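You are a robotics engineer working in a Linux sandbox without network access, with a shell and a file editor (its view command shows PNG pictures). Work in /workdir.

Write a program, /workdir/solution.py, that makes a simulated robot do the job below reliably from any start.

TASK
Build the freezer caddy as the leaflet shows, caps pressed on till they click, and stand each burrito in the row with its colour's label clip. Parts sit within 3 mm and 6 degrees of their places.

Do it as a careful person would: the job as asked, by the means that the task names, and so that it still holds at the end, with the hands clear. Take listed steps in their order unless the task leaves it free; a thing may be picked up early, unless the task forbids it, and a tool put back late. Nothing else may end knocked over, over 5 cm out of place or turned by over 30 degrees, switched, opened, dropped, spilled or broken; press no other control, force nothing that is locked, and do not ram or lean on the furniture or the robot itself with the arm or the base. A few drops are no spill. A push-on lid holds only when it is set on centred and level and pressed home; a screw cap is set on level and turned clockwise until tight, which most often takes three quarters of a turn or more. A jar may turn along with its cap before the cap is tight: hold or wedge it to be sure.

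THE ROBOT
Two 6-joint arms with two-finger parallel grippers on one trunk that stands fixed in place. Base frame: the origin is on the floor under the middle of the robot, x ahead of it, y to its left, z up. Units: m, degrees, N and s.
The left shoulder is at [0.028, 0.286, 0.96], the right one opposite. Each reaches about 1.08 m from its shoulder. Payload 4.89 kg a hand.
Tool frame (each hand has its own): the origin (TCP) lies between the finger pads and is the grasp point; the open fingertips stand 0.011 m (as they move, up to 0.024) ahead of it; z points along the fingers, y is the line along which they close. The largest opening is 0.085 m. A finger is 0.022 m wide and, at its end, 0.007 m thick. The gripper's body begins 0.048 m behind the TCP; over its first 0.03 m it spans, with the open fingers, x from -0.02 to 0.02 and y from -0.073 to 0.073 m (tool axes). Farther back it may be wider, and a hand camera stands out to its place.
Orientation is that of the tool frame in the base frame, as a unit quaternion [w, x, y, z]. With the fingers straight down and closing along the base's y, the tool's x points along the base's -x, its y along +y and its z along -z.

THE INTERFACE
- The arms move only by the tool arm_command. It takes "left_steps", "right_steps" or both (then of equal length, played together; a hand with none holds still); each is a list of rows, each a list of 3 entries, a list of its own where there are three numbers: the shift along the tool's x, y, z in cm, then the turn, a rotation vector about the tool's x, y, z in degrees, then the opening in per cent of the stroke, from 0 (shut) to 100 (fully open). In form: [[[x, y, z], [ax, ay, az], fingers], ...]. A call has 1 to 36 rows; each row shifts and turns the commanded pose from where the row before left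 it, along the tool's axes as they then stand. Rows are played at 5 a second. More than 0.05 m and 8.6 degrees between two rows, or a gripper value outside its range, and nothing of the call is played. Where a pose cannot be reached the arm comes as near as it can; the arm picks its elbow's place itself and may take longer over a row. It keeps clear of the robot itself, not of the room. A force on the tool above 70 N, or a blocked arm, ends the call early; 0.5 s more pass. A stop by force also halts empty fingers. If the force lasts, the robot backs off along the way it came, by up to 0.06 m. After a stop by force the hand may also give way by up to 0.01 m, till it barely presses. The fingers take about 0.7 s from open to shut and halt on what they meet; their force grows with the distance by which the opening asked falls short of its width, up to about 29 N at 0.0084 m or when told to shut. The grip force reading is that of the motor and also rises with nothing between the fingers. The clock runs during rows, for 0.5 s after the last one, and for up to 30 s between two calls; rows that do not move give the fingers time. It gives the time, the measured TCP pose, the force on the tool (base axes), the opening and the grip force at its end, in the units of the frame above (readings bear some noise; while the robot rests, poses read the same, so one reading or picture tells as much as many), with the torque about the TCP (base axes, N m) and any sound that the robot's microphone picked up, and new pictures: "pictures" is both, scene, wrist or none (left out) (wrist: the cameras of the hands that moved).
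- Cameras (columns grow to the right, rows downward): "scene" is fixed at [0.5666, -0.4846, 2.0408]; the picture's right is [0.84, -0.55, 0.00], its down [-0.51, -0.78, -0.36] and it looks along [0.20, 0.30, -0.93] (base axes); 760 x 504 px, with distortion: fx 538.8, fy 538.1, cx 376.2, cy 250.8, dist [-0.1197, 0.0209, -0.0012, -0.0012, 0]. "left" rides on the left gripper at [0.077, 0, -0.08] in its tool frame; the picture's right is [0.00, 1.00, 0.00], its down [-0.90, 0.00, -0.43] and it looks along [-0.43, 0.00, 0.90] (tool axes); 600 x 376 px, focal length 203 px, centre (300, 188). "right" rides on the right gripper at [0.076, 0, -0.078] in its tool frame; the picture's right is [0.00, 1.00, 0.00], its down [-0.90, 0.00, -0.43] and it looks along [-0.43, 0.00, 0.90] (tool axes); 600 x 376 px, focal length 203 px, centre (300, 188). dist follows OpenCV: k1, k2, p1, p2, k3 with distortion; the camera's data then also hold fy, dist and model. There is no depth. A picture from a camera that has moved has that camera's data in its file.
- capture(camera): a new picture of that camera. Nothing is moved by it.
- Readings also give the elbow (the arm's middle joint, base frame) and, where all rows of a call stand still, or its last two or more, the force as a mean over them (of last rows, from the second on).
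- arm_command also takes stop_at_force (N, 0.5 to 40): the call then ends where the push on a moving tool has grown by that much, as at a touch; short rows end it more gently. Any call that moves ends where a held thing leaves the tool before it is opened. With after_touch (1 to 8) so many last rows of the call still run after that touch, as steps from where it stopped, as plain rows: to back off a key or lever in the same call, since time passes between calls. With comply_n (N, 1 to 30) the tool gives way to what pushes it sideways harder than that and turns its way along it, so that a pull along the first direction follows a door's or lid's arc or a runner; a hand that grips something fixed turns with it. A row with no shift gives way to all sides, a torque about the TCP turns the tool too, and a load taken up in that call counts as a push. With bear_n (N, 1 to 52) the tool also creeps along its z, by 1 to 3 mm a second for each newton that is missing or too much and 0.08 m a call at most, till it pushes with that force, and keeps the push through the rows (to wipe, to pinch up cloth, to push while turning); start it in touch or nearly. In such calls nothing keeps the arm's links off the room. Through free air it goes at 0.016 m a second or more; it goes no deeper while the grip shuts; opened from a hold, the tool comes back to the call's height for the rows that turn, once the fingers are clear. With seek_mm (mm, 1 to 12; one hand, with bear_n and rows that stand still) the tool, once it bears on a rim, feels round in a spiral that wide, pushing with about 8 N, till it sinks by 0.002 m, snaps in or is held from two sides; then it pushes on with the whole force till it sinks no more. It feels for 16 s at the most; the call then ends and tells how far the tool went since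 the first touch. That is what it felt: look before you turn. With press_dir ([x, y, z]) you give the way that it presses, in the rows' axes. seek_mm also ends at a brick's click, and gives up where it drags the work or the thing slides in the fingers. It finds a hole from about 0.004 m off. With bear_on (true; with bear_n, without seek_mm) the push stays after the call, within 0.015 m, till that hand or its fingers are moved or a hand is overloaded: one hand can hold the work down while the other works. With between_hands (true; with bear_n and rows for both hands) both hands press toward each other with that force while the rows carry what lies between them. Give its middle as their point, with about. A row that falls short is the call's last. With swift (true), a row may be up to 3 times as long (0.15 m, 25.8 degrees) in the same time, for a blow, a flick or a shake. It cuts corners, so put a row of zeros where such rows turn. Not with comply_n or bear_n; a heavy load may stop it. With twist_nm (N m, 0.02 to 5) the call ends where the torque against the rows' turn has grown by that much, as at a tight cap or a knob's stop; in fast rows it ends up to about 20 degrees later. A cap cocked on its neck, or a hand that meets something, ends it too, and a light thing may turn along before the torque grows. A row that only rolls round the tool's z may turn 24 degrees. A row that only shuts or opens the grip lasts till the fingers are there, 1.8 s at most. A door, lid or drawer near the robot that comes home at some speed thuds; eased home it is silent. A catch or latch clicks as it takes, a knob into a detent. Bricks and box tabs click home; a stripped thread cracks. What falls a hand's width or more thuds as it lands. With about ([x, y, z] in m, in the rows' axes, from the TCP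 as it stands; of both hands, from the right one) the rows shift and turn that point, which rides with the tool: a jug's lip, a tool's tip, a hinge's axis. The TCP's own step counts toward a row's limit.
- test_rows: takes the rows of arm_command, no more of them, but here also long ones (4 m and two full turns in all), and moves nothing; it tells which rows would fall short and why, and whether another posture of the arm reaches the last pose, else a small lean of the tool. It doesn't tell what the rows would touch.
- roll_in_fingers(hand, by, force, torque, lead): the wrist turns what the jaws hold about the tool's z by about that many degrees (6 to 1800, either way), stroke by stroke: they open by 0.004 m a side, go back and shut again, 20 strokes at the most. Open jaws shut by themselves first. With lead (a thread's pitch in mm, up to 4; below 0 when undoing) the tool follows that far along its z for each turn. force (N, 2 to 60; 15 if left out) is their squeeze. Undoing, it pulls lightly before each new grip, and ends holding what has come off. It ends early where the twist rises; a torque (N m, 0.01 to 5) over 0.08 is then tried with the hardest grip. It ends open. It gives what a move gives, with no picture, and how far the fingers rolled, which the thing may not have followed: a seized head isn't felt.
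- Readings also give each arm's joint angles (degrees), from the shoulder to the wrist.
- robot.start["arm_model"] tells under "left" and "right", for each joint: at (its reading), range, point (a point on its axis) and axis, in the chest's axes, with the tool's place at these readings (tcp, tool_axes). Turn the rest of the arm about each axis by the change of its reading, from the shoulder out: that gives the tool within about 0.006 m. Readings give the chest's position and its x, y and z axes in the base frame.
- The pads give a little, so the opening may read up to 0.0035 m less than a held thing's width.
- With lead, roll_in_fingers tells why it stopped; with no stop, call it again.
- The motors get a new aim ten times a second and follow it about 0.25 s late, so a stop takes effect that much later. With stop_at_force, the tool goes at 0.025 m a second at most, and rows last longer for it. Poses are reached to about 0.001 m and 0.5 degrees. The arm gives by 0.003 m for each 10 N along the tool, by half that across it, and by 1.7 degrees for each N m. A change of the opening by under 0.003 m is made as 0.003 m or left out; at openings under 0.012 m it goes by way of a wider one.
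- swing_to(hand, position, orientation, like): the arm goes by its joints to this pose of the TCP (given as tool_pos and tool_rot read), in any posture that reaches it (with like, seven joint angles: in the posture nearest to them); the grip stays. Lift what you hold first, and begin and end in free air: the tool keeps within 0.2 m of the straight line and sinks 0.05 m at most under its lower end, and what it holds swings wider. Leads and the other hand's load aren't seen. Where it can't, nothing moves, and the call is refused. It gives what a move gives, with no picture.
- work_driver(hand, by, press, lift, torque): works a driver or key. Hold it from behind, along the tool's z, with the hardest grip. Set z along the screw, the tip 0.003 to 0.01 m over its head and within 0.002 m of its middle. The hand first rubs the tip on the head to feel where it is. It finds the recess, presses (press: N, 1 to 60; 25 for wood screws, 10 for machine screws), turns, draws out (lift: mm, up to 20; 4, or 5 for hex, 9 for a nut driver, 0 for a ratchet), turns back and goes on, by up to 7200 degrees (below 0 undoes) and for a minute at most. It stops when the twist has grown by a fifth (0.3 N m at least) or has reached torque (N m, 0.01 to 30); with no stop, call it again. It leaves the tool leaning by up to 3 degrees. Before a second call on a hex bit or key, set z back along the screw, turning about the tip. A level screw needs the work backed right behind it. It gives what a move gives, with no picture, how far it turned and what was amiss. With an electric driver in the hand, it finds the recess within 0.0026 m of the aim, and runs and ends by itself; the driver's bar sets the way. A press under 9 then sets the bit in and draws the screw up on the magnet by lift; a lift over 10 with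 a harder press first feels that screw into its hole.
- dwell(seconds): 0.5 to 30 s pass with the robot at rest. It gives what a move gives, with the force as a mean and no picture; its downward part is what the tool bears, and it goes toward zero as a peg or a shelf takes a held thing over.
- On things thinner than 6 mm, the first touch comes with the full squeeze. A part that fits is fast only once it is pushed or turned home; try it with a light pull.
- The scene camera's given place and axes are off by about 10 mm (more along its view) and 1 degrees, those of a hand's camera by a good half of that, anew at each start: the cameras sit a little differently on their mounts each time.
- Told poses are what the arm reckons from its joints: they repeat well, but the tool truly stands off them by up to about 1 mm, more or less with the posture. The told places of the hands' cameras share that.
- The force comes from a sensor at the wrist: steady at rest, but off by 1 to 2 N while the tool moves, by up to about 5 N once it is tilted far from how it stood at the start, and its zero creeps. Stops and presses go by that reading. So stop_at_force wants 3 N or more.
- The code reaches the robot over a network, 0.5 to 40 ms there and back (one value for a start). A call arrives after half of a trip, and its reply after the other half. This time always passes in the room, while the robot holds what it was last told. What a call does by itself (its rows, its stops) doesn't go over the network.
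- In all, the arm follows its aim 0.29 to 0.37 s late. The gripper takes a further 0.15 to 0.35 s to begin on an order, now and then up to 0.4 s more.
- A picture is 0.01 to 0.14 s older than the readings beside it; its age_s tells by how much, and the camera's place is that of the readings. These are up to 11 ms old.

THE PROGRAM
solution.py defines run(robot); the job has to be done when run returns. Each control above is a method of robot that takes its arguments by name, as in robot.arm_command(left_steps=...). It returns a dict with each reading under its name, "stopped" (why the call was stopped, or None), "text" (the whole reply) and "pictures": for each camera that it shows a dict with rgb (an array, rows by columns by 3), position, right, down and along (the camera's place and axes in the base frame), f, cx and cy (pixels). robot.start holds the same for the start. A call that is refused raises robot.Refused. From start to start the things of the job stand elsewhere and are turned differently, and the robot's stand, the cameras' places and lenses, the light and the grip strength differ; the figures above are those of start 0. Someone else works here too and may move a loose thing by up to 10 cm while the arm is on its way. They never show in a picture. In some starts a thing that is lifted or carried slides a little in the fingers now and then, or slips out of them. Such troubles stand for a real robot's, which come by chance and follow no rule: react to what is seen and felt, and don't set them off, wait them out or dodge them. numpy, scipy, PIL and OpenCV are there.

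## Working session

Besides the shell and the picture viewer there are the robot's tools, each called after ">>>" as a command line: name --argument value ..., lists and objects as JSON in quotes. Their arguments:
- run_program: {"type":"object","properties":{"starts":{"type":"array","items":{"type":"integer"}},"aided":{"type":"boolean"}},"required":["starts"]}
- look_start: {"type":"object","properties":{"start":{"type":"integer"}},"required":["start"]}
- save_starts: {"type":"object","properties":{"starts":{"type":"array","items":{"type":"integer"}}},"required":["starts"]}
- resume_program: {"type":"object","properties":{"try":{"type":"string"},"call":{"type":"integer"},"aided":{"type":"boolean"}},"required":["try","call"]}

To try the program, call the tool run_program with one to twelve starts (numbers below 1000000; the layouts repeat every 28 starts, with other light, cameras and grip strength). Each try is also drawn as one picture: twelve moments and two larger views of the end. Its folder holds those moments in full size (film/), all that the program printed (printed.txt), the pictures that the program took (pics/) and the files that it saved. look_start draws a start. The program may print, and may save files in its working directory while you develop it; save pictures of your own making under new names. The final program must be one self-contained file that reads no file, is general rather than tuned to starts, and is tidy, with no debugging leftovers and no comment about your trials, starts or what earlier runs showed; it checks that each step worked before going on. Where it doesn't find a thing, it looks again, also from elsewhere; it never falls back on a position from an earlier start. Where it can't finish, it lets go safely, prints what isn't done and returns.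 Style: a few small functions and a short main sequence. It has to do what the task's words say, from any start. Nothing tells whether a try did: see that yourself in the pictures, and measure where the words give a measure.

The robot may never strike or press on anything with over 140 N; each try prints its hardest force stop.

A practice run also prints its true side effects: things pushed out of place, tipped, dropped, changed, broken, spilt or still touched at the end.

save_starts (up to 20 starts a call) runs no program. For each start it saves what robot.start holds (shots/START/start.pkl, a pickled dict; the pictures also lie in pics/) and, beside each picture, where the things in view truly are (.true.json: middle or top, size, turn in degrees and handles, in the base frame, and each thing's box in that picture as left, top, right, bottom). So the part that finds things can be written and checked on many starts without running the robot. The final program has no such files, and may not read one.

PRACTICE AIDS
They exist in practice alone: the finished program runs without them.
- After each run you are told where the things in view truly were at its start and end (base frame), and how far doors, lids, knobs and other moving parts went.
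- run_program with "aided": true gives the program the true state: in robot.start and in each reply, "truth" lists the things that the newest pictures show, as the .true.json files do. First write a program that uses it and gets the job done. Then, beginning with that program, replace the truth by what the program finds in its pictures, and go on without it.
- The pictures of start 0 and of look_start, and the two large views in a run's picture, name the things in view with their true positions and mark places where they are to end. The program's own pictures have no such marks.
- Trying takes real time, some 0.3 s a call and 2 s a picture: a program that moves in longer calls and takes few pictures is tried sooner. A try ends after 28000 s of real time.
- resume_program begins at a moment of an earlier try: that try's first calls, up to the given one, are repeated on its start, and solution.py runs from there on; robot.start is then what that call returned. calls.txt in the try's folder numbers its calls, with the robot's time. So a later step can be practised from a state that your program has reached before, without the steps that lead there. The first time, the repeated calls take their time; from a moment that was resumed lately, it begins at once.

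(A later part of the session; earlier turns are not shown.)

```bash
cd /workdir && cat src/c_*.py src/d_*.py
```

```text
# ---------------------------------------------------------------- arms

UPPER, FORE, WRIST, SIDE, HAND = 425, 392, 100, 134, 242  # link lengths


def camera_pose(picture):
    pose = shift(*np.multiply(picture["position"], 1000))
    axes = np.column_stack([picture[key] for key in ("right", "down", "along")])
    pose[:3, :3] = Rotation.from_matrix(axes).as_matrix()
    return pose


class Arm:
    """One arm: its readings, its kinematics and its moves.

    A posture is (heading, shoulder, elbow, hand pitch, hand lean, hand spin)."""

    def __init__(self, robot, name):
        self.robot, self.name, self.side = robot, name, 1 if name == "left" else -1
        self.foot = shift(60, 420 * self.side, 960)
        self.home = shift(450, 380 * self.side, 1200) @ DOWN
        self.opening, self.grasp, self.sag, self.cast, self.heard = OPEN, None, 0, None, ""
        self.read(robot.start)
        self.told_mount = inv(self.pose) @ camera_pose(robot.start["pictures"][name])
        self.mount = Frame(self.told_mount)

    def read(self, reply):
        w, x, y, z = reply[self.name + "_tool_rot"]
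        self.pose = shift(*np.multiply(reply[self.name + "_tool_pos"], 1000))
        self.pose[:3, :3] = Rotation.from_quat([x, y, z, w]).as_matrix()
        self.gap = reply[self.name + "_finger_gap"] * 1000
        self.force = np.array(reply[self.name + "_wrist_force"])
        self.stopped, self.heard = reply["stopped"], self.heard + str(reply.get("heard", ""))

    def posture(self, pose):
        wrist = placed(inv(self.foot) @ pose, np.array([0, 0, -HAND]))
        out = np.sqrt(max(wrist[0] ** 2 + wrist[1] ** 2 - SIDE ** 2, 1))
        heading = np.degrees(np.arctan2(wrist[1], wrist[0]) + self.side * np.arctan2(SIDE, out))
        hand = turn(z=-heading) @ pose @ DOWN
        pitch, lean = np.arctan2(hand[0, 2], hand[2, 2]), -np.arcsin(np.clip(hand[1, 2], -1, 1))
        spin = np.arctan2(hand[1, 0], hand[1, 1])
        out, up = out - WRIST * np.cos(pitch), wrist[2] + WRIST * np.sin(pitch)
        elbow = np.arccos(np.clip((out ** 2 + up ** 2 - UPPER ** 2 - FORE ** 2) / (2 * UPPER * FORE), -1, 1))
        shoulder = np.arctan2(out, up) - np.arctan2(FORE * np.sin(elbow), UPPER + FORE * np.cos(elbow))
        return np.r_[heading, np.degrees([shoulder, elbow, pitch, lean, spin])]

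    def links(self, posture):
        """The poses of forearm, wrist and tool."""
        heading, shoulder, elbow, pitch, lean, spin = posture
        forearm = self.foot @ turn(z=heading) @ turn(y=shoulder) @ shift(z=UPPER) @ turn(y=elbow)
        wrist = forearm @ shift(0, -self.side * SIDE, FORE) @ turn(y=pitch - shoulder - elbow)
        return forearm, wrist, wrist @ shift(WRIST) @ turn(x=lean) @ turn(z=spin) @ DOWN @ shift(z=HAND)

    def body(self, posture, gap):
        """The arm's parts, the fingers first."""
        forearm, wrist, tool = self.links(posture)
        return [Thing(fingers(round(gap)), tool), Thing(FITTINGS, tool), Thing(PALM, tool), Thing(WRIST_JOINT, wrist),
                Thing(WRIST_BEAM, wrist @ shift(y=self.side * SIDE / 2)), Thing(FOREARM, forearm)]

    def reaches(self, pose, slack=0):
        _, _, elbow, _, lean, spin = self.posture(pose)
        return 13 - slack < elbow < 150 + slack and abs(lean) < 70 + slack and abs(spin) < 168 + slack

    def strain(self, pose):
        """How awkward a pose is for the arm."""
        _, _, elbow, _, _, spin = self.posture(pose)
        tilt, roll = np.degrees(np.arccos(np.clip(-pose[2, 2], -1, 1))), abs(np.degrees(np.arcsin(pose[2, 1])))
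        return tilt / 6 + tilt ** 2 / 200 + roll + max(28 - elbow, 0) + abs(spin) / 20 + max(abs(spin) - 130, 0) / 2

    def looking(self, target, orientation, distance):
        """The tool pose that shows a target from this distance, or from as near as the arm reaches."""
        sight = orientation[:3, :3] @ [-0.14, 0, 0.99]
        camera = shift(*target - distance * sight - orientation[:3, 3]) @ orientation
        return self.drawn_in(camera @ shift(*-self.told_mount[:3, 3]))

    def drawn_in(self, pose):
        """The pose, brought toward the shoulder as far as is needed to reach it."""
        toward_shoulder = (self.foot - pose)[:2, 3] / 100
        return next(filter(self.reaches, (shift(*toward_shoulder * back) @ pose for back in range(40))), pose)

    def raised(self, posture, height):
        """The posture with the shoulder turned back until the tool is this high."""
        while self.links(posture)[2][2, 3] < height and posture[1] > -30:
            posture = posture - [0, 1, 0, 0, 0, 0]
        return posture

    def arc(self, postures):
        """Tool poses, a row apart, along a path that is straight in the joints."""
        poses = []
        for a, b in zip(postures, postures[1:]):
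            change = abs(b - a)
            count = int(max(change[:3].sum() / 3.5, norm(change[3:]) / 6.5 + change[0] / 8)) + 1
            shares = [0.3, *range(1, count), count - 0.3, count] if change.any() else []
            poses += [self.links(a + (b - a) * share / count)[2] for share in shares]
        return poses

    def skim(self, track, goal, free):
        """Yields the route along a track on the counter that stays as low as is free for a sagging load, if there is one."""
        start, end = self.posture(self.pose), self.posture(goal)
        run = np.r_[0, np.cumsum(norm(np.diff(track, axis=0), axis=1) + 0.01)]
        floor, poses, heights = min(self.pose[2, 3], goal[2, 3] - self.sag), [], []
        for share in np.linspace(0, 1, int(max(run[-1] / 22, norm(end - start) / 8)) + 2):
            pose = self.links(start + (end - start) * share)[2]
            pose[:3, 3] = *(np.interp(share * run[-1], run, line) for line in np.transpose(track)), 0
            heights.append(self.sag + next((z for z in floor + np.arange(0, 250, 12) if free(self.drawn_in(shift(z=z) @ pose))), np.inf))
            poses.append(pose)
        heights[0], heights[-1] = self.pose[2, 3], goal[2, 3]
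        heights = maximum_filter1d(heights, 3)
        if np.isfinite(heights).all():
            poses = [self.drawn_in(shift(z=z) @ pose) for z, pose in zip(heights, poses)]
            if all(map(self.reaches, poses)):
                yield poses + [goal]

    def play(self, rows, **options):
        self.heard = ""
        for first in range(0, len(rows), 36):
            try:
                self.read(self.robot.arm_command(**{self.name + "_steps": rows[first:first + 36]}, **options))
            except self.robot.Refused as refusal:
                raise Trouble(f"a move was refused: {refusal}")
            if self.stopped and "left the tool" in self.stopped:
                raise Trouble(f"something slipped out of the {self.name} hand")
            if self.stopped:
                return

    def follow(self, poses, step=45, rest=1, **options):
        """Move through these poses in straight lines."""
        rows, here, fingers = [], self.pose, self.opening / OPEN * 100
        for goal in poses:
            way = offset(here, goal)
            count = int(max(norm(way[:3]) / step, norm(way[3:]) / 8.3)) + 1
            for i in range(count):
                stride = turn(*way[3:] * i / count)[:3, :3].T @ way[:3] / count
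                rows.append([list(stride / 10), list(way[3:] / count), fingers])
            here = goal
        self.play(rows + [[[0, 0, 0], [0, 0, 0], fingers]] * rest, **options)

    def move(self, poses, step=45, **options):
        """Follow poses through free air."""
        self.follow(poses, step, **options)
        if self.stopped or not within(self.pose, poses[-1], 5, 3):
            raise Trouble(f"the {self.name} arm did not arrive: {self.stopped or 'it fell short'}")

    def settle(self, pose):
        """Move to a pose nearby, as exactly as the arm can."""
        for _ in range(3):
            if not within(self.pose, pose, 0.6, 0.35):
                self.follow([pose], step=20)

    def grip(self, opening):
        if opening != self.opening:
            self.opening = opening
            self.play([[[0, 0, 0], [0, 0, 0], opening / OPEN * 100]])

    def still_holds(self):
        self.play([[[0, 0, 0], [0, 0, 0], 0]] * 5)
        return self.gap > self.grasp.width - 3


# ---------------------------------------------------------------- seeing

CELL, GRID, GRID_CORNER = 3, (440, 190), shift(-660, -225)  # the cells in which the counter is searched


def every(*tests):
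    return np.clip(np.min(tests, axis=0), 0, 1)


def surround(image):
    return np.maximum(cv2.medianBlur(np.clip(image * 100, 0, 255).astype("u1"), 121) / np.float32(100), 0.85)


def band(light, r, b):
    return every((-b - 0.06) / 0.07, (0.14 - abs(r)) / 0.06, (light - 0.55) / 0.2)


LIKENESS = {
    "grey": lambda light, r, b: every((b - r) / 0.14, (0.42 - b + r) / 0.1, (1 - light) / 0.15),
    "black": lambda light, r, b: every((0.75 - light) / 0.3, (0.25 - abs(b)) / 0.1, (0.25 - abs(r)) / 0.1),
    "dull": lambda light, r, b: every((0.95 - light) / 0.3, (0.25 - abs(b)) / 0.1, (0.25 - abs(r)) / 0.1),
    "blue": lambda light, r, b: every((b - r - 0.2) / 0.2, b / 0.1),
    "white": lambda light, r, b: every((light + b - r - surround(light + b - r)) / 0.3, (0.35 - abs(b - r)) / 0.1, (b + 0.15) / 0.1),
    "paper": lambda light, r, b: every((light - 0.3) / 0.3),
    "pale": lambda light, r, b: every((light - 0.35) / 0.2, (0.35 - abs(b - r)) / 0.1, (b + 0.2) / 0.1, (r + 0.15) / 0.1),
    "wood": lambda light, r, b: every((-b - 0.08) / 0.12, r / 0.1, (0.55 - r) / 0.1),
    "red": lambda light, r, b: every((r - 0.1) / 0.15, (b + r / 4 + 0.15) / 0.1) + band(light, r, b),
    "green": lambda light, r, b: every((-r - 0.08) / 0.12, (-b - 0.03) / 0.1) + band(light, r, b),
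}
ALIKE = {"black": "grey"}
AT_EDGES = {"white": "pale", "black": "dull"}  # allows for shade and gloss
CONTRAST = {
    "grey": lambda light, r, b: -2 * light,
    "black": lambda light, r, b: -light,
    "blue": lambda light, r, b: 2 * (b - r),
    "white": lambda light, r, b: 2 * (light + np.minimum(b - r, 0.75 - 2 * (b - r))),
    "paper": lambda light, r, b: -8 * r,
    "wood": lambda light, r, b: 2 * (r - b),
    "red": lambda light, r, b: 2 * np.minimum(r, 0.5),
    "green": lambda light, r, b: 2 * np.minimum(-r, 0.4),
    "green checks": lambda light, r, b: 0.6 * np.tanh(np.minimum(-b, 0.45 - 2 * r) / 0.2),
}


def sample(image, pixels):
    pixels = pixels.astype("f4")
    return cv2.remap(image, pixels[..., 0], pixels[..., 1], cv2.INTER_LINEAR, borderMode=cv2.BORDER_REPLICATE)


class View(Frame):
    """A picture from a hand camera; its pose is that of the tool."""

    def __init__(self, arm, picture, robot_parts):
        super().__init__(arm.pose)
        self.mount = arm.mount
        self.focal, self.centre = picture["f"], np.array([picture["cx"], picture["cy"]]) - 0.5
        self.robot_parts = robot_parts + [Thing(fingers(round(arm.gap)), STILL, self)]
        rgb = picture["rgb"].astype("f4")
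        self.size = np.array(rgb.shape[1::-1])
        if arm.cast is None:
            arm.cast = np.median(rgb[60:200, 150:450], axis=(0, 1))
        light = rgb @ np.float32([0.299, 0.587, 0.114])
        self.light = light / np.percentile(light[:200], 70)
        red, green, blue = cv2.split(cv2.GaussianBlur(rgb, (0, 0), 0.7) / arm.cast)
        level = (red + green + blue) / 3 + 0.03
        self.redness, self.blueness = (red - green) / level, (blue - green) / level
        self.sharpness = level / cv2.GaussianBlur(level, (0, 0), 2.5)

    @lru_cache(40)
    def likeness(self, colour):
        """From 0 to 1 for each pixel; the counter's own colour is the neutral one."""
        return np.minimum(LIKENESS[colour](self.light, self.redness, self.blueness), 1)

    @lru_cache(40)
    def channel(self, colour):
        """A picture in which things of this colour stand out brightly."""
        return CONTRAST[colour](self.light, self.redness * self.sharpness, self.blueness * self.sharpness)

    @property
    def camera(self):
        return self.pose @ self.mount.local

    def project(self, pose, points):
        seen = placed(inv(self.camera) @ pose, points)
        return seen[..., :2] / np.maximum(seen[..., 2:], 5) * self.focal + self.centre

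    def cover(self, things):
        """The pixels that these things cover."""
        mask = np.zeros(self.light.shape, "u1")
        for thing in things:
            for piece in thing.shape.pieces:
                if placed(inv(self.camera) @ thing.pose, piece)[:, 2].min() > 0:
                    cv2.fillConvexPoly(mask, cv2.convexHull(self.project(thing.pose, piece).round().astype("i4")), 1)
        return mask

    def depths(self, thing, pixels):
        """How far along the view each piece of a thing lies at these pixels."""
        camera = inv(thing.pose) @ self.camera
        rays = np.c_[(pixels - self.centre) / self.focal, np.ones(len(pixels))]
        return thing.shape.entry(camera[:3, 3], rays @ camera[:3, :3].T)

    def outline(self, thing, others):
        """Points of a thing that show on its outline, and the outline's normals in the picture."""
        points, normals, owners = [np.zeros((0, 3))], [np.zeros((0, 2))], [np.zeros(0, int)]
        to_camera = inv(self.camera) @ thing.pose
        for index, piece in enumerate(thing.shape.exact):
            if placed(to_camera, piece)[:, 2].min() < 15:
                continue
            pixels = self.project(thing.pose, piece)
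            hull = cv2.convexHull(pixels.astype("f4"), returnPoints=False)[:, 0]
            hull = np.r_[hull, hull[0]]
            sides = np.diff(pixels[hull], axis=0)
            run = np.r_[0, np.cumsum(norm(sides, axis=1))]
            place = np.interp(np.arange(1, run[-1], max(2.5, run[-1] / 160)), run, np.arange(len(run)))
            side, share = place.astype(int), place[:, None] % 1
            points.append(piece[hull[side]] * (1 - share) + piece[hull[side + 1]] * share)
            normals.append(sides[side, ::-1] * [1, -1] / np.diff(run)[side, None])
            owners.append(np.full(len(side), index))
        points, normals, owners = np.vstack(points), np.vstack(normals), np.concatenate(owners)
        pixels, depth = self.project(thing.pose, points), placed(to_camera, points)[:, 2]
        own = self.depths(thing, pixels + 2 * normals)
        own[np.arange(len(own)), owners] = np.inf
        shown = np.isinf(own.min(1)) & (abs(pixels - self.size / 2) < self.size / 2 - 6).all(1)
        for other in others + self.robot_parts:
            if other is not thing and shown.any():
                behind = np.inf if other.shape.colour == thing.shape.colour else depth[shown] - 1
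                inner, outer = (self.depths(other, (pixels + out * normals)[shown]).min(1) for out in (-2, 2.5))
                shown[shown] = (inner >= depth[shown] - 1) & (outer >= behind)
        return points[shown], normals[shown]

    def edges(self, thing, others, reach):
        """Outline points and normals, where the picture shows their edge, and whether it does."""
        points, normals = self.outline(thing, others)
        pixels = self.project(thing.pose, points)
        if not len(points):
            return points, normals, pixels, np.zeros(0, bool)
        grain = np.clip(0.8 * self.focal / placed(inv(self.camera) @ thing.pose, points)[:, 2:], 1, 2.5)
        normals, along = normals * grain, np.arange(-reach - 1, reach + 1.1, 0.25)
        lines = pixels[:, None] + along[:, None] * normals[:, None]
        colour = thing.shape.colour
        image = self.channel("green checks" if thing.shape is GREEN_BURRITO else colour)
        profile = sum(sample(image, lines + (aside * normals[:, ::-1] * [1, -1])[:, None]) for aside in (-1, 0, 1)) / 3
        fall = profile[:, :-6] - profile[:, 6:]
        if colour == "white":
            fall = np.maximum(fall, -fall / 2)
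        best = fall[:, 1:-1].argmax(1) + 1
        before, peak, after = (fall[np.arange(len(best)), best + i] for i in (-1, 0, 1))
        place = along[best + 3] + np.clip((after - before) / np.maximum(2 * peak - before - after, 1e-6) / 8, -.2, .2)
        seen = pixels + place[:, None] * normals
        like = sample(self.likeness(AT_EDGES.get(colour, colour)), (seen - 1.5 * normals)[None])[0]
        return points, normals / grain ** 2, seen, (peak > 0.12) & (peak >= np.maximum(before, after)) & (like > 0.25)


def trust(normals, seen):
    """The weights of edge points. Those on one line err together, so a long edge counts little more than a short one."""
    normals = normals / norm(normals, axis=1, keepdims=True)
    in_line = (normals @ normals.T > 0.95) & (abs(normals @ seen.T - (normals * seen).sum(1)[:, None]) < 3)
    return 1 / (0.25 + 0.12 * in_line.sum(1))


def fit(sights, others, loose, reaches=(5, 3, 2, 1.5)):
    """Adjust the loose frames until the things' outlines lie on the pictures' edges.

    loose maps each frame to how far its six numbers may be off.
    Returns for each frame the share of the outline that matches, of it and of what it carries."""
    start = [frame.local for frame in loose]
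    spread = np.concatenate(list(loose.values()))
    steps = np.diag(spread)[spread > 0]
    state = np.zeros(len(steps))

    def misses(state):
        for frame, local, amounts in zip(loose, start, (state @ steps).reshape(-1, 6)):
            frame.local = turned(local, nudge(amounts))
        return np.concatenate([((view.project(thing.pose, points) - seen) * normals).sum(1)
                               for view, thing, points, normals, seen, _ in edges])

    sights = list(sights)
    for reach in reaches:
        edges = [(view, thing, *view.edges(thing, others, reach)) for view, thing in sights]
        found = np.concatenate([edge[-1] for edge in edges])
        weights = np.concatenate([trust(normals, view.project(thing.pose, points)) for view, thing, points, normals, *_ in edges])
        miss = misses(state)
        slopes = np.column_stack([misses(state + 0.01 * axis) - miss for axis in np.eye(len(state))]) / 0.01
        change = np.zeros(len(state))
        for _ in range(8):
            weighted = slopes.T * weights * found / (1 + ((miss + slopes @ change) * 3 / reach) ** 2)
            change = -np.linalg.solve(weighted @ slopes + np.eye(len(state)), weighted @ miss + state)
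        state += change
        miss = misses(state)
    good = weights * found * (abs(miss) < 1.2)
    owners = np.array([thing if thing in loose else thing.holder for _, thing, points, *_ in edges for _ in points])
    return {frame: good[owners == frame].sum() / max(weights[owners == frame].sum(), 12) for frame in loose}


def occupancy(views, colour, known, corner, levels):
    """How well the views agree that each cell of a grid has this colour, where no known thing explains it."""
    votes = np.zeros((levels, *GRID[::-1], 2), "f4")
    for view in views:
        like = view.likeness(colour)
        same = [thing for thing in known if thing.shape.colour in (colour, "paper", ALIKE.get(colour))] + view.robot_parts
        weight = np.maximum(like, 1 - view.cover(known)) * (1 - cv2.dilate(view.cover(same), np.ones((7, 7))))
        ballot = cv2.merge([like * weight, weight])
        lens = np.array([[view.focal, 0, view.centre[0]], [0, view.focal, view.centre[1]], [0, 0, 1]])
        to_picture = lens @ (inv(view.camera) @ corner)[:3] * [CELL, CELL, CELL, 1]
        for level, layer in enumerate(votes):
            plane = np.c_[to_picture[:, :2], to_picture[:, 2:] @ [level, 1]]
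            layer += cv2.warpPerspective(ballot, plane, GRID, flags=cv2.INTER_LINEAR | cv2.WARP_INVERSE_MAP)
    return (votes[..., 0] / (votes[..., 1] + 0.2)) ** 2


def probes(shape, rest, lowest=-np.inf, highest=np.inf):
    """Points in and beside a shape, with weights that count for and against it."""
    corners = placed(rest, shape.corners)
    low, high = np.maximum(corners.min(0) - 10, [-999, -999, lowest]), np.minimum(corners.max(0) + 10, [999, 999, highest])
    points = np.random.default_rng(0).uniform(low, high, (9000, 3))
    distance = shape.distance(placed(inv(rest), points))
    inside, around = points[distance < 0][:200], points[(distance > 4) & (distance < 10)][:200]
    return np.r_[inside, around], np.r_[np.full(len(inside), 1 / len(inside)), np.full(len(around), -0.6 / len(around))]


def guesses(views, shape, known, site):
    """For each way in which a shape can rest, where on the counter it fits the colours best."""
    corner = site @ GRID_CORNER
    volume = occupancy(views, shape.colour, known, corner, 23)
    for rest in shape.rests[:2]:
        points, weights = probes(shape, rest, 0, 66)
        inside = points[weights > 0]
        layer = volume[(inside[:12, 2] / CELL).astype(int)].mean(0)
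        blur = inside[:, :2].std(0).min() / CELL + 0.3
        promise = cv2.GaussianBlur(layer, (0, 0), blur) - cv2.GaussianBlur(layer, (0, 0), 3 * blur)
        rows, columns = np.unravel_index(np.argsort(-promise, axis=None)[:1200], promise.shape)
        found = []
        for yaw in np.arange(-90, 90, 250 / shape.radius):
            x, y, z = (placed(turn(z=yaw), points) / CELL).round().astype(int).T
            cells = (z * GRID[1] + y + rows[:, None]) * GRID[0] + x + columns[:, None]
            scores = volume.take(cells, mode="clip") @ weights
            found.append((scores.max(), columns[scores.argmax()], rows[scores.argmax()], yaw))
        _, column, row, yaw = max(found)
        yield corner @ shift(column * CELL, row * CELL) @ turn(z=yaw) @ rest


def tumbles(views, shape, known, site):
    """Poses of any kind in which a shape fits the colours well, found by trial from where its colour gathers."""
    corner, random = site @ GRID_CORNER, np.random.default_rng(len(views))
    volume = np.pad(occupancy(views, shape.colour, known, corner, 55), 1).T
    points, weights = probes(shape, STILL)
    promise = gaussian_filter(volume, min(shape.radius / 12, 4))
    peaks = np.argwhere((promise == maximum_filter(promise, 13)) & (promise > promise.max() / 4))
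    peaks = sorted(peaks, key=lambda cell: -promise[tuple(cell)])[:4]
    found = []
    for cell in peaks * 5:
        best = np.r_[(cell - 1) * CELL, 0, 0, 0]
        for size in [1.5] + list(np.geomspace(0.6, 0.03, 11)):
            tries = best + random.normal(size=(400 if size > 1 else 100, 6)) * size * np.repeat([shape.radius / 5 + 3, 1], 3)
            turns = Rotation.from_rotvec(tries[:, 3:]).as_matrix()
            cells = ((turns @ points.T + tries[:, :3, None]) / CELL + 1.5).astype(int)
            scores = volume[tuple(np.clip(cells[:, i], 0, volume.shape[i] - 1) for i in range(3))] @ weights
            best = tries[scores.argmax()]
        found.append((scores.max(), corner @ shift(*best[:3]) @ turn(*np.degrees(best[3:]))))
    return [pose for _, pose in sorted(found, key=lambda pair: -pair[0])[:12]]
```

```bash
cd /workdir && cat src/e_*.py src/f_*.py src/g_*.py
```

```text
# ---------------------------------------------------------------- planning

# pose is the part's, turned to suit the grasp; the empty hand comes from or goes to away, the full one to above
Hold = namedtuple("Hold", "cost arm grasp pose tool away above")
FAIR = 160  # the cost of taking and leaving a part beyond which it is better grasped anew on the way


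def total_cost(holds):
    return sum(hold.cost for hold in holds)


def headroom(shape, pose, obstacles, margin):
    """How far a part has to rise from this pose to be clear of everything."""
    return next((lift for lift in range(10, 150, 5)
                 if clearance([Thing(shape, shift(z=lift) @ pose)], obstacles) >= margin), 150)


def room(arm, tool, gap, obstacles):
    """The arm's clearance in a pose; its larger parts are known less exactly than the fingers."""
    hand, *links = arm.body(arm.posture(tool), gap)
    return min(clearance([hand], obstacles), clearance(links, obstacles) - 5)


def stances(shape, pose, arm, grasp, lift, drops=(0,), skews=(0,), steep=True):
    """The ways in which an arm reaches a part with one grasp, the easiest first."""
    found = []
    for level in (pose @ twin @ grasp.pose for twin in shape.twins):
        if level[2, 2] > -0.1 or steep and (level[2, 2] > -0.45 or abs(level[2, 1]) > max(0.2, shape.rounding / 36)):
            continue
        for drop, skew in product(drops, skews):
            tool = shift(z=drop) @ turned(level @ shift(z=15), turn(z=skew)) @ shift(z=-15)
            above = shift(z=lift - drop) @ tool
            away = next(filter(arm.reaches, (tool @ shift(z=-back) for back in (80, 60, 40))), None)
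            if away is not None and arm.reaches(above) and arm.reaches(tool):
                found.append(Hold(grasp.cost + arm.strain(tool) + drop + skew ** 2, arm,
                                  grasp._replace(opening=min(grasp.opening + abs(skew), OPEN)),
                                  tool @ inv(grasp.pose), tool, away, above))
    return sorted(found, key=lambda hold: hold.cost)


def roomy(holds, obstacles):
    """The best of these holds among those that touch nothing on the way in and out."""
    best = None
    for hold in holds:
        if best and hold.cost >= best.cost:
            break
        poses = [(hold.tool @ nudge(offset(hold.tool, hold.away) * i / 3), hold.grasp.opening) for i in range(4)]
        poses += [(shift(z=lift) @ hold.tool, hold.grasp.width)
                  for lift in np.linspace(hold.grasp.graze, (hold.above - hold.tool)[2, 3], 3)]
        least = 40
        for tool, gap in poses:
            least = min(least, room(hold.arm, tool, gap, obstacles)) if least > 1 else least
        cost = hold.cost + 3 * max(5 - least, 0)
        if least > 1 and (not best or cost < best.cost):
            best = hold._replace(cost=cost)
    return best


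def pickups(part, arms, obstacles, skews=(0,)):
    """For each arm and grasp, the holds in which it reaches a part. A part in hand has just the one."""
    arm = part.holder
    if arm:
        grasp = arm.grasp._replace(pose=inv(part.local))
        return [(grasp, [Hold(0, arm, grasp, part.pose, arm.pose, arm.pose, arm.pose)])]
    lift = headroom(part.shape, part.pose, obstacles, 5)
    skews, steep = ((0,), False) if part.askew else (skews, True)
    return [(grasp, stances(part.shape, part.pose, arm, grasp, lift, skews=skews, steep=steep))
            for arm, grasp in product(arms, part.shape.grasps)]


def graspable(takes, obstacles):
    return any(roomy(holds, obstacles) for _, holds in takes)


def direct(shape, takes, goal, obstacles, drops=(0,)):
    """The best two holds with one grasp: one of the takes, and one for leaving the part at goal."""
    hover = headroom(shape, goal, obstacles, 15)
    choices = [(holds, stances(shape, goal, holds[0].arm, grasp, hover, drops)) for grasp, holds in takes if holds]
    best, least = None, np.inf
    for takes, leaves in sorted(filter(all, choices), key=lambda pair: pair[0][0].cost + pair[1][0].cost):
        if takes[0].cost + leaves[0].cost >= least:
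            break
        take = roomy(takes, obstacles)
        leave = take and roomy(leaves, obstacles)
        if leave and take.cost + leave.cost < least:
            best, least = (take, leave), take.cost + leave.cost
    return best


def meeting(shape, grasps, places, obstacles):
    """The easiest holds in which two hands share a part in the air, with these grasps, at one of these places."""
    across = sum(arm.side * placed(grasp.pose, np.array([0, 0, -200])) for arm, grasp in grasps.items())
    along = sum(grasp.pose[:3, 2] for grasp in grasps.values()) + 0.01
    facing = turn(*Rotation.align_vectors([[0, 1, 0], [0, 0, -1]], [across, along])[0].as_rotvec(degrees=True))
    pairs = []
    for place, pitch, yaw in product(places, (0, -25, 25, -50), (0, 20, -20)):
        pose = shift(*place) @ turn(z=yaw) @ turn(y=pitch) @ facing
        holds = [Hold(arm.strain(pose @ grasp.pose) + place[2] / 4, arm, grasp, pose, pose @ grasp.pose,
                      pose @ grasp.pose @ shift(z=-70), pose @ grasp.pose) for arm, grasp in grasps.items()]
        if all(hold.arm.reaches(tool) for hold in holds for tool in (hold.tool, hold.away)):
            pairs.append(holds)
    for holds in sorted(pairs, key=total_cost)[:40]:
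        first, second = (hold.arm.body(hold.arm.posture(hold.tool), hold.grasp.opening) for hold in holds)
        if (clearance(first + second + [Thing(shape, holds[0].pose)], obstacles) > 20
                and min(clearance(first[1:], second), clearance(second[1:], first)) > 15):
            return holds


def relay(shape, takes, goal, arms, places, obstacles):
    """Holds for taking a part, giving it and receiving it in a grasp that suits its goal."""
    hover = headroom(shape, goal, obstacles, 15)
    takes = filter(None, (roomy(holds, obstacles) for _, holds in takes))
    leaves = filter(None, (roomy(stances(shape, goal, arm, grasp, hover, shape.drops), obstacles)
                           for arm, grasp in product(arms, shape.grasps)))
    pairs = [pair for pair in product(takes, leaves) if pair[0].arm is not pair[1].arm]
    hand = lambda grasp, twin: [Thing(piece, twin @ grasp.pose) for piece in (fingers(grasp.opening), FITTINGS, PALM)]
    apart = ((take, leave, twin) for take, leave in sorted(pairs, key=total_cost)
             for twin in shape.twins if clearance(hand(take.grasp, STILL), hand(leave.grasp, twin)) > 8)
    for take, leave, twin in islice(apart, 40):
        holds = meeting(shape, {take.arm: take.grasp, leave.arm: leave.grasp._replace(pose=twin @ leave.grasp.pose)},
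                        places, obstacles)
        if holds:
            return take, holds[0], holds[1]._replace(grasp=leave.grasp)


def slides(part, site, obstacles):
    """Shifts along the counter that bring a part out into the open, the handiest first. A round one keeps from rolling."""
    tight = min(clearance([part], obstacles), 2) - 1
    ways = [site[:3, :2] @ way for way in product(range(-280, 281, 40), range(-120, 121, 20))]
    if part.shape.rounding and abs(part.pose[2, 2]) < 0.5:
        ways = [part.pose[:3, 2] * [length, length, 0] for length in range(-240, 250, 40) if length]

    def moved(way):
        return Thing(part.shape, shift(*way) @ part.pose)

    for way in sorted(ways, key=lambda way: (norm(way) + way[0]) / 10 - clearance([moved(way)], obstacles)):
        on_counter = placed(inv(site) @ moved(way).pose, part.shape.corners)[:, 1].min() > -180
        if on_counter and way.any() and clearance([moved(way * share) for share in np.linspace(0, 1, 20)], obstacles) > tight:
            yield way


def presses(part, arms, obstacles):
    """Arms, and their poses with the shut fingertips just over a part, that leave room all round; the easiest first."""
    up = part.pose[2, :3]
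    top = shift(*part.pose[:3, 3]) @ shift(z=106 - part.shape.entry(100 * up, -up[None]).min())
    tools = [top @ pointing(heading, tilt) @ turn(z=spin) @ shift(z=-fingertip(0))
             for heading, tilt, spin in product(range(-90, 91, 30), (0, 15, 30, 45), range(0, 360, 45))]
    return sorted(((arm, tool) for arm, tool in product(arms, tools) if passes(arm, [tool], obstacles)),
                  key=lambda press: press[0].strain(press[1]))


def passes(arm, tools, obstacles):
    """Whether an arm with shut fingers can come down to all these poses."""
    tools = [shift(z=lift) @ tool for tool, lift in product(tools, (0, 40))]
    return all(map(arm.reaches, tools)) and all(room(arm, tool, 0, obstacles) > 3 for tool in tools)


def haul(part, site, arms, obstacles):
    """An arm, its pose and a shift with which it can drag a part to where that can be grasped."""
    choices = presses(part, arms, obstacles)[:60]
    for way in islice(slides(part, site, obstacles[1:]), 30):
        takes = pickups(Thing(part.shape, shift(*way) @ part.pose), arms, obstacles)
        for arm, tool in choices * graspable(takes, obstacles):
            if passes(arm, [shift(*way * share) @ tool for share in np.linspace(1, 0.1, 8)], obstacles):
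                return arm, tool, way


# ---------------------------------------------------------------- the bench

class Bench:
    """The two arms and what is known of the things on the counter."""

    def __init__(self, robot):
        self.robot, self.arms = robot, [Arm(robot, "left"), Arm(robot, "right")]
        self.things = [Thing(TOP, shift(z=COUNTER))]
        self.site = shift(800, 0, COUNTER) @ turn(z=-90)  # the middle of the work, with y toward the wall
        self.base = None

    def other(self, arm):
        return self.arms[arm is self.arms[0]]

    def held_by(self, holder):
        return [thing for thing in self.things if thing.holder is holder]

    def loose(self, shape):
        return [thing for thing in self.held_by(None) if thing.shape is shape]

    def loads(self):
        return [thing for thing in self.things if thing.holder in self.arms]

    def built(self):
        """The rigid parts that are in the caddy."""
        return [part for part in self.held_by(self.base) if part.shape.rounding < 10]

    def filled(self, goal):
        return any(part.holder and norm((part.local - goal)[:3, 3]) < 20 for part in self.held_by(self.base))

    def free_slots(self):
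        """Where a panel could stand in a rack."""
        slots = [rack.pose @ shift(0, y, 38) for rack in self.loose(RACK) for y in SLOTS]
        return [slot for slot in slots if all(norm((thing.pose - slot)[:3, 3]) > 20 for thing in self.things)]

    def without(self, *things):
        return [thing for thing in self.things if thing not in things]

    def margin(self, arm, tool, more=()):
        """The clearance of an arm, and of what it holds, from all else."""
        other, load = self.other(arm), self.held_by(arm)
        movers = arm.body(arm.posture(tool), arm.gap) + [Thing(part.shape, tool @ part.local) for part in load]
        return clearance(movers, [*self.without(*load), *other.body(other.posture(other.pose), other.gap), *more])

    def travel(self, arm, goal):
        """Go by the first route whose clearance grows well from that at its two ends."""
        if within(arm.pose, goal, 2, 1):
            return
        ends = [(pose[:3, 3], self.margin(arm, pose)) for pose in (arm.pose, goal)]
        for care in (0.6, 0.4, 0.2):
            def free(pose):
                wanted = [min(margin, care * margin) - 1 + care * norm(pose[:3, 3] - end) / 2.4 for end, margin in ends]
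                return self.margin(arm, pose) >= min(40 * care, *wanted)
            for poses in self.routes(arm, goal, free):
                if all(map(free, poses)):
                    return arm.move(poses)
        raise Trouble(f"no free way for the {arm.name} arm")

    def routes(self, arm, goal, free):
        """Routes to try. A load is kept low over the counter where that can be done."""
        if self.held_by(arm):
            for track in self.tracks(arm.pose[:2, 3], goal[:2, 3], self.held_by(arm)[0].shape):
                yield from arm.skim(track, goal, free)
        start, end = arm.posture(arm.pose), arm.posture(goal)
        yield arm.arc([start, end])
        for height, middle in (1070, []), (1150, []), (1250, []), (1250, [arm.posture(arm.home)]):
            yield arm.arc([start, arm.raised(start, height), *middle, arm.raised(end, height), end])

    def tracks(self, start, end, load):
        """Ways over the counter, straight or by the caddy's corners; first those on which a fall would do least harm."""
        def cost(track):
            points = np.vstack([np.linspace(a, b, int(norm(b - a) / 5) + 1) for a, b in zip(track, track[1:])])
            x, y, _ = placed(inv(self.base.pose), np.c_[points, points[:, 0] * 0]).T
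            over, behind = (abs(x) < 90) & (abs(y) < 62), (abs(x) < 120) & (y > 62)
            return len(points) + 3 * over.sum() * (load.radius < 40) + behind.sum()
        corners = [placed(self.base.pose, np.array([125 * x, 90 * y, 0]))[:2] for x, y in CORNERS]
        detours = [[], *zip(corners), *product(corners, corners)]
        return sorted(([start, *detour, end] for detour in detours), key=cost)[:2] + [[start, end]]

    def stand_by(self, arm):
        """Move an arm out of the way; with a load it stays over the counter."""
        waiting = arm.looking(placed(self.site, np.array([-arm.side * 420, -100, 0])), DOWN, 350)
        self.travel(arm, waiting if self.held_by(arm) else arm.home)

    def look(self, arm):
        other = self.other(arm)
        return View(arm, self.robot.capture(camera=arm.name)["pictures"][arm.name],
                    other.body(other.posture(other.pose), other.gap))

    def tour(self, arm, stops, centre=(0, 0, 0)):
        """Pictures of places (outward, back and up from a centre in the site's frame) from a side, a tilt and a distance."""
        self.stand_by(self.other(arm))
        views = []
        for x, y, z, side, tilt, distance in stops:
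            pose = arm.looking(placed(self.site, np.add([-arm.side * x, y, z], centre)),
                               self.site @ pointing(90 - arm.side * side, tilt), distance)
            if arm.reaches(pose) and self.margin(arm, pose) > 25:
                self.travel(arm, pose)
                views.append(self.look(arm))
        return views


# ---------------------------------------------------------------- finding things

FIRST_LOOKS = [(100, 0, 0, 0, 25, 430), (200, 0, 0, 30, 15, 450), (0, -80, 0, 15, 10, 450)]
AROUND_BASE = [(0, 0, 30, 0, 10, 270), (0, 0, 30, 80, 15, 280), (0, 0, 30, -60, 20, 280), (0, 0, 30, 45, 55, 280)]
OVER_COUNTER = [(200, -60, 0, 0, 5, 380), (420, 20, 0, 0, 15, 400), (260, 110, 0, 0, 25, 360)]
CLOSE_UP = [(0, 0, 0, 0, 15, 210), (0, 0, 0, 80, 35, 210), (0, 0, 0, -50, 35, 210)]
MATCH, TRACE = 0.35, 0.2  # the shares of its outline that a thing must show to be located, and to be there at all


def refit(views, thing, others, reaches=(6, 4, 3, 2)):
    """Fit a thing that lies about or is held; returns how well it matches."""
    play = [4, 0.5, 4, 1, 4, 0.5] if thing.holder else [4, 4, 3, 3, 3, 3] if thing.askew else [5, 5, 0, 0, 0, 4]
    others = others + [Thing(RACK_LOAD, STILL, thing)] * (thing.shape is RACK)
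    return fit(product(views, [thing]), others, {thing: play}, reaches)[thing]


def calibrate(base, arm, views):
    """Fit the bare base together with the place of the arm's camera."""
    loose = {base: [10, 10, 2, 0, 0, 4], arm.mount: [6, 6, 10, 1, 1, 1]}
    fit(product(views, [base]), [], loose, (14, 14, 12, 8, 5, 3))
    sights = [(view, thing) for view in views for thing in (base, view.robot_parts[-1])]
    return fit(sights, [], loose, (5, 3, 2, 1.5, 1.5))[base]


def find_base(bench):
    """Find the base and the leaflet, and calibrate the cameras on the way. Returns the pictures."""
    views = {arm: [] for arm in bench.arms}
    for stop in FIRST_LOOKS:
        for arm in bench.arms:
            views[arm] += bench.tour(arm, [stop])
        seen = sum(views.values(), [])
        base = Thing(BASE, next(guesses(seen, BASE, [], bench.site)))
        if refit(seen, base, [], (12, 8, 5)) > 0.1:
            break
    bench.base, bench.site = base, base.pose
    leaflet = Thing(LEAFLET, bench.site @ shift(0, 171) @ turn(x=-30))
    bench.things += [base, leaflet, Thing(LEAFLET_FOOT, turn(x=30), leaflet)]
    for arm in reversed(bench.arms):
        views[arm] += bench.tour(arm, AROUND_BASE)
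        match = calibrate(base, arm, views[arm])
        print("cal", arm.name, round(match, 2), offset(arm.told_mount, arm.mount.local).round(1), offset(bench.site, bench.base.pose).round(1))  #DBG
        if match < MATCH:
            raise Trouble("the caddy's base was not found")
    return [view for arm in bench.arms for view in views[arm][:-1]]


def right_way_up(views, part):
    """The pose of a part, turned so that its marks are where the pictures show them, and in doubt upright."""
    shape = part.shape

    def evidence(view, pose):
        eye = (inv(pose) @ view.camera)[:3, 3]
        pale, *beside = sample(view.channel(shape.colour), view.project(pose, shape.marks)).T
        contrast = np.clip(np.min(beside, axis=0) - pale, -0.1, 0.5).mean() - 0.04
        return contrast * max(eye @ shape.face / norm(eye) - 0.3, 0) * (200 / norm(eye)) ** 2

    def support(pose):
        return pose[2, 2] / 10 + sum(evidence(view, pose @ twin) for view, twin in product(views, HALF_TURN))

    return max(part.pose, part.pose @ turn(y=180), key=support)


def candidates(bench, views, shape):
    """Poses worth trying for a shape: by its colour, and in or on the racks."""
    poses = list(guesses(views, shape, bench.things, bench.site))
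    if shape is RACK:
        return [poses[0] @ shift(y=y) for y in range(-24, 41, 8)]
    if shape in PANELS:
        return poses + bench.free_slots()
    return poses + [shift(z=8) @ pose for pose in poses if clearance([Thing(shape, pose)], bench.loose(RACK)) < 6]


def search(bench, views, shape, anyhow, doubted):
    """Look for one more thing of this shape. After trouble it may lie anyhow, or have fallen into its place."""
    poses = candidates(bench, views, shape) + [thing.pose for thing in doubted if thing.shape is shape]
    matches = {thing: refit(views, thing, bench.things) - thing.askew / 10 for thing in (Thing(shape, pose) for pose in poses)}
    if anyhow and shape is not RACK:
        for thing in (Thing(shape, pose) for pose in tumbles(views, shape, bench.things, bench.site)):
            matches[thing] = refit(views, thing, bench.things, (12, 8, 6, 4, 3, 2)) - 0.1
        for part in (Thing(shape, goal, bench.base) for kind, goal in STEPS if kind is shape and not bench.filled(goal)):
            matches[part] = fit(product(views, [part]), bench.things, {part: [1, 1, 0.5, 1, 1, 1]})[part]
    solid = [thing for thing in bench.things if thing.shape is not RACK]
    best = max(matches, key=lambda thing: matches[thing] - (not thing.holder and clearance([thing], solid) < -6))
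    if matches[best] > MATCH and (best.holder or clearance([best], solid) >= -6):
        if shape is not RACK and len(shape.marks) and (anyhow or best.pose[2, 2] < 0.5) and not best.holder:
            best.local = right_way_up(views, best)
        bench.things.append(best)
    print("  found" if best in bench.things else "  NOT found", "again" * anyhow, shape.name, np.sort(list(matches.values()))[::-1][:4], "askew" * int(best.askew), describe(bench, best))  #DBG


def update(bench, views, anyhow=False, doubted=()):
    """Check what is known against the pictures and search them for what is missing; returns what is newly found."""
    doubted = [*doubted, *(thing for thing in bench.held_by(None)
                           if thing.shape in SEARCH_ORDER and refit(views, thing, bench.things) < MATCH + 0.1)]
    for thing in doubted: print("  doubted", thing.shape.name, describe(bench, thing))  #DBG
    bench.things = bench.without(*doubted)
    known = len(bench.things)
    for shape in dict.fromkeys(SEARCH_ORDER):
        for _ in range(SEARCH_ORDER.count(shape) - sum(thing.shape is shape for thing in bench.things)):
            search(bench, views, shape, anyhow, doubted)
    return bench.things[known:]


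def reconsider(bench, views, thing, match, starts, play):
    """Fit a thing afresh from each start. It is moved, and that is told, only if it then matches clearly better."""
    sights = list(product(views, [thing] + bench.built() * (thing is bench.base)))
    results = [(match + 0.08, thing.local)]
    for thing.local in starts:
        results.append((fit(sights, bench.things, {thing: play}, (12, 8, 5, 3, 2, 1.5))[thing], thing.local))
    best, thing.local = max(results, key=lambda result: result[0])
    return best > match + 0.08


def relocate(bench, views):
    """Find the caddy again, in case it has been moved."""
    base = bench.base
    match = fit(product(views, [base, *bench.built()]), bench.things, {base: [1.5, 1.5, 0.7, 0, 0, 0.7]})[base]
    guess = next(guesses(views, BASE, bench.without(base, *bench.held_by(base)), bench.site))
    reconsider(bench, views, base, match, [base.local, guess], [6, 6, 0, 0, 0, 3])
    print("  caddy", round(match, 2), offset(base.local, guess).round(1), offset(bench.site, base.pose).round(1))  #DBG


def look_round(bench, stops, side=0, centre=(0, 0, 0)):
    """Pictures from both hands, taken from a little to the side if asked."""
    stops = [(x, y, z, heading + side, tilt, distance) for x, y, z, heading, tilt, distance in stops]
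    return [view for arm in bench.arms for view in bench.tour(arm, stops, centre)]
```

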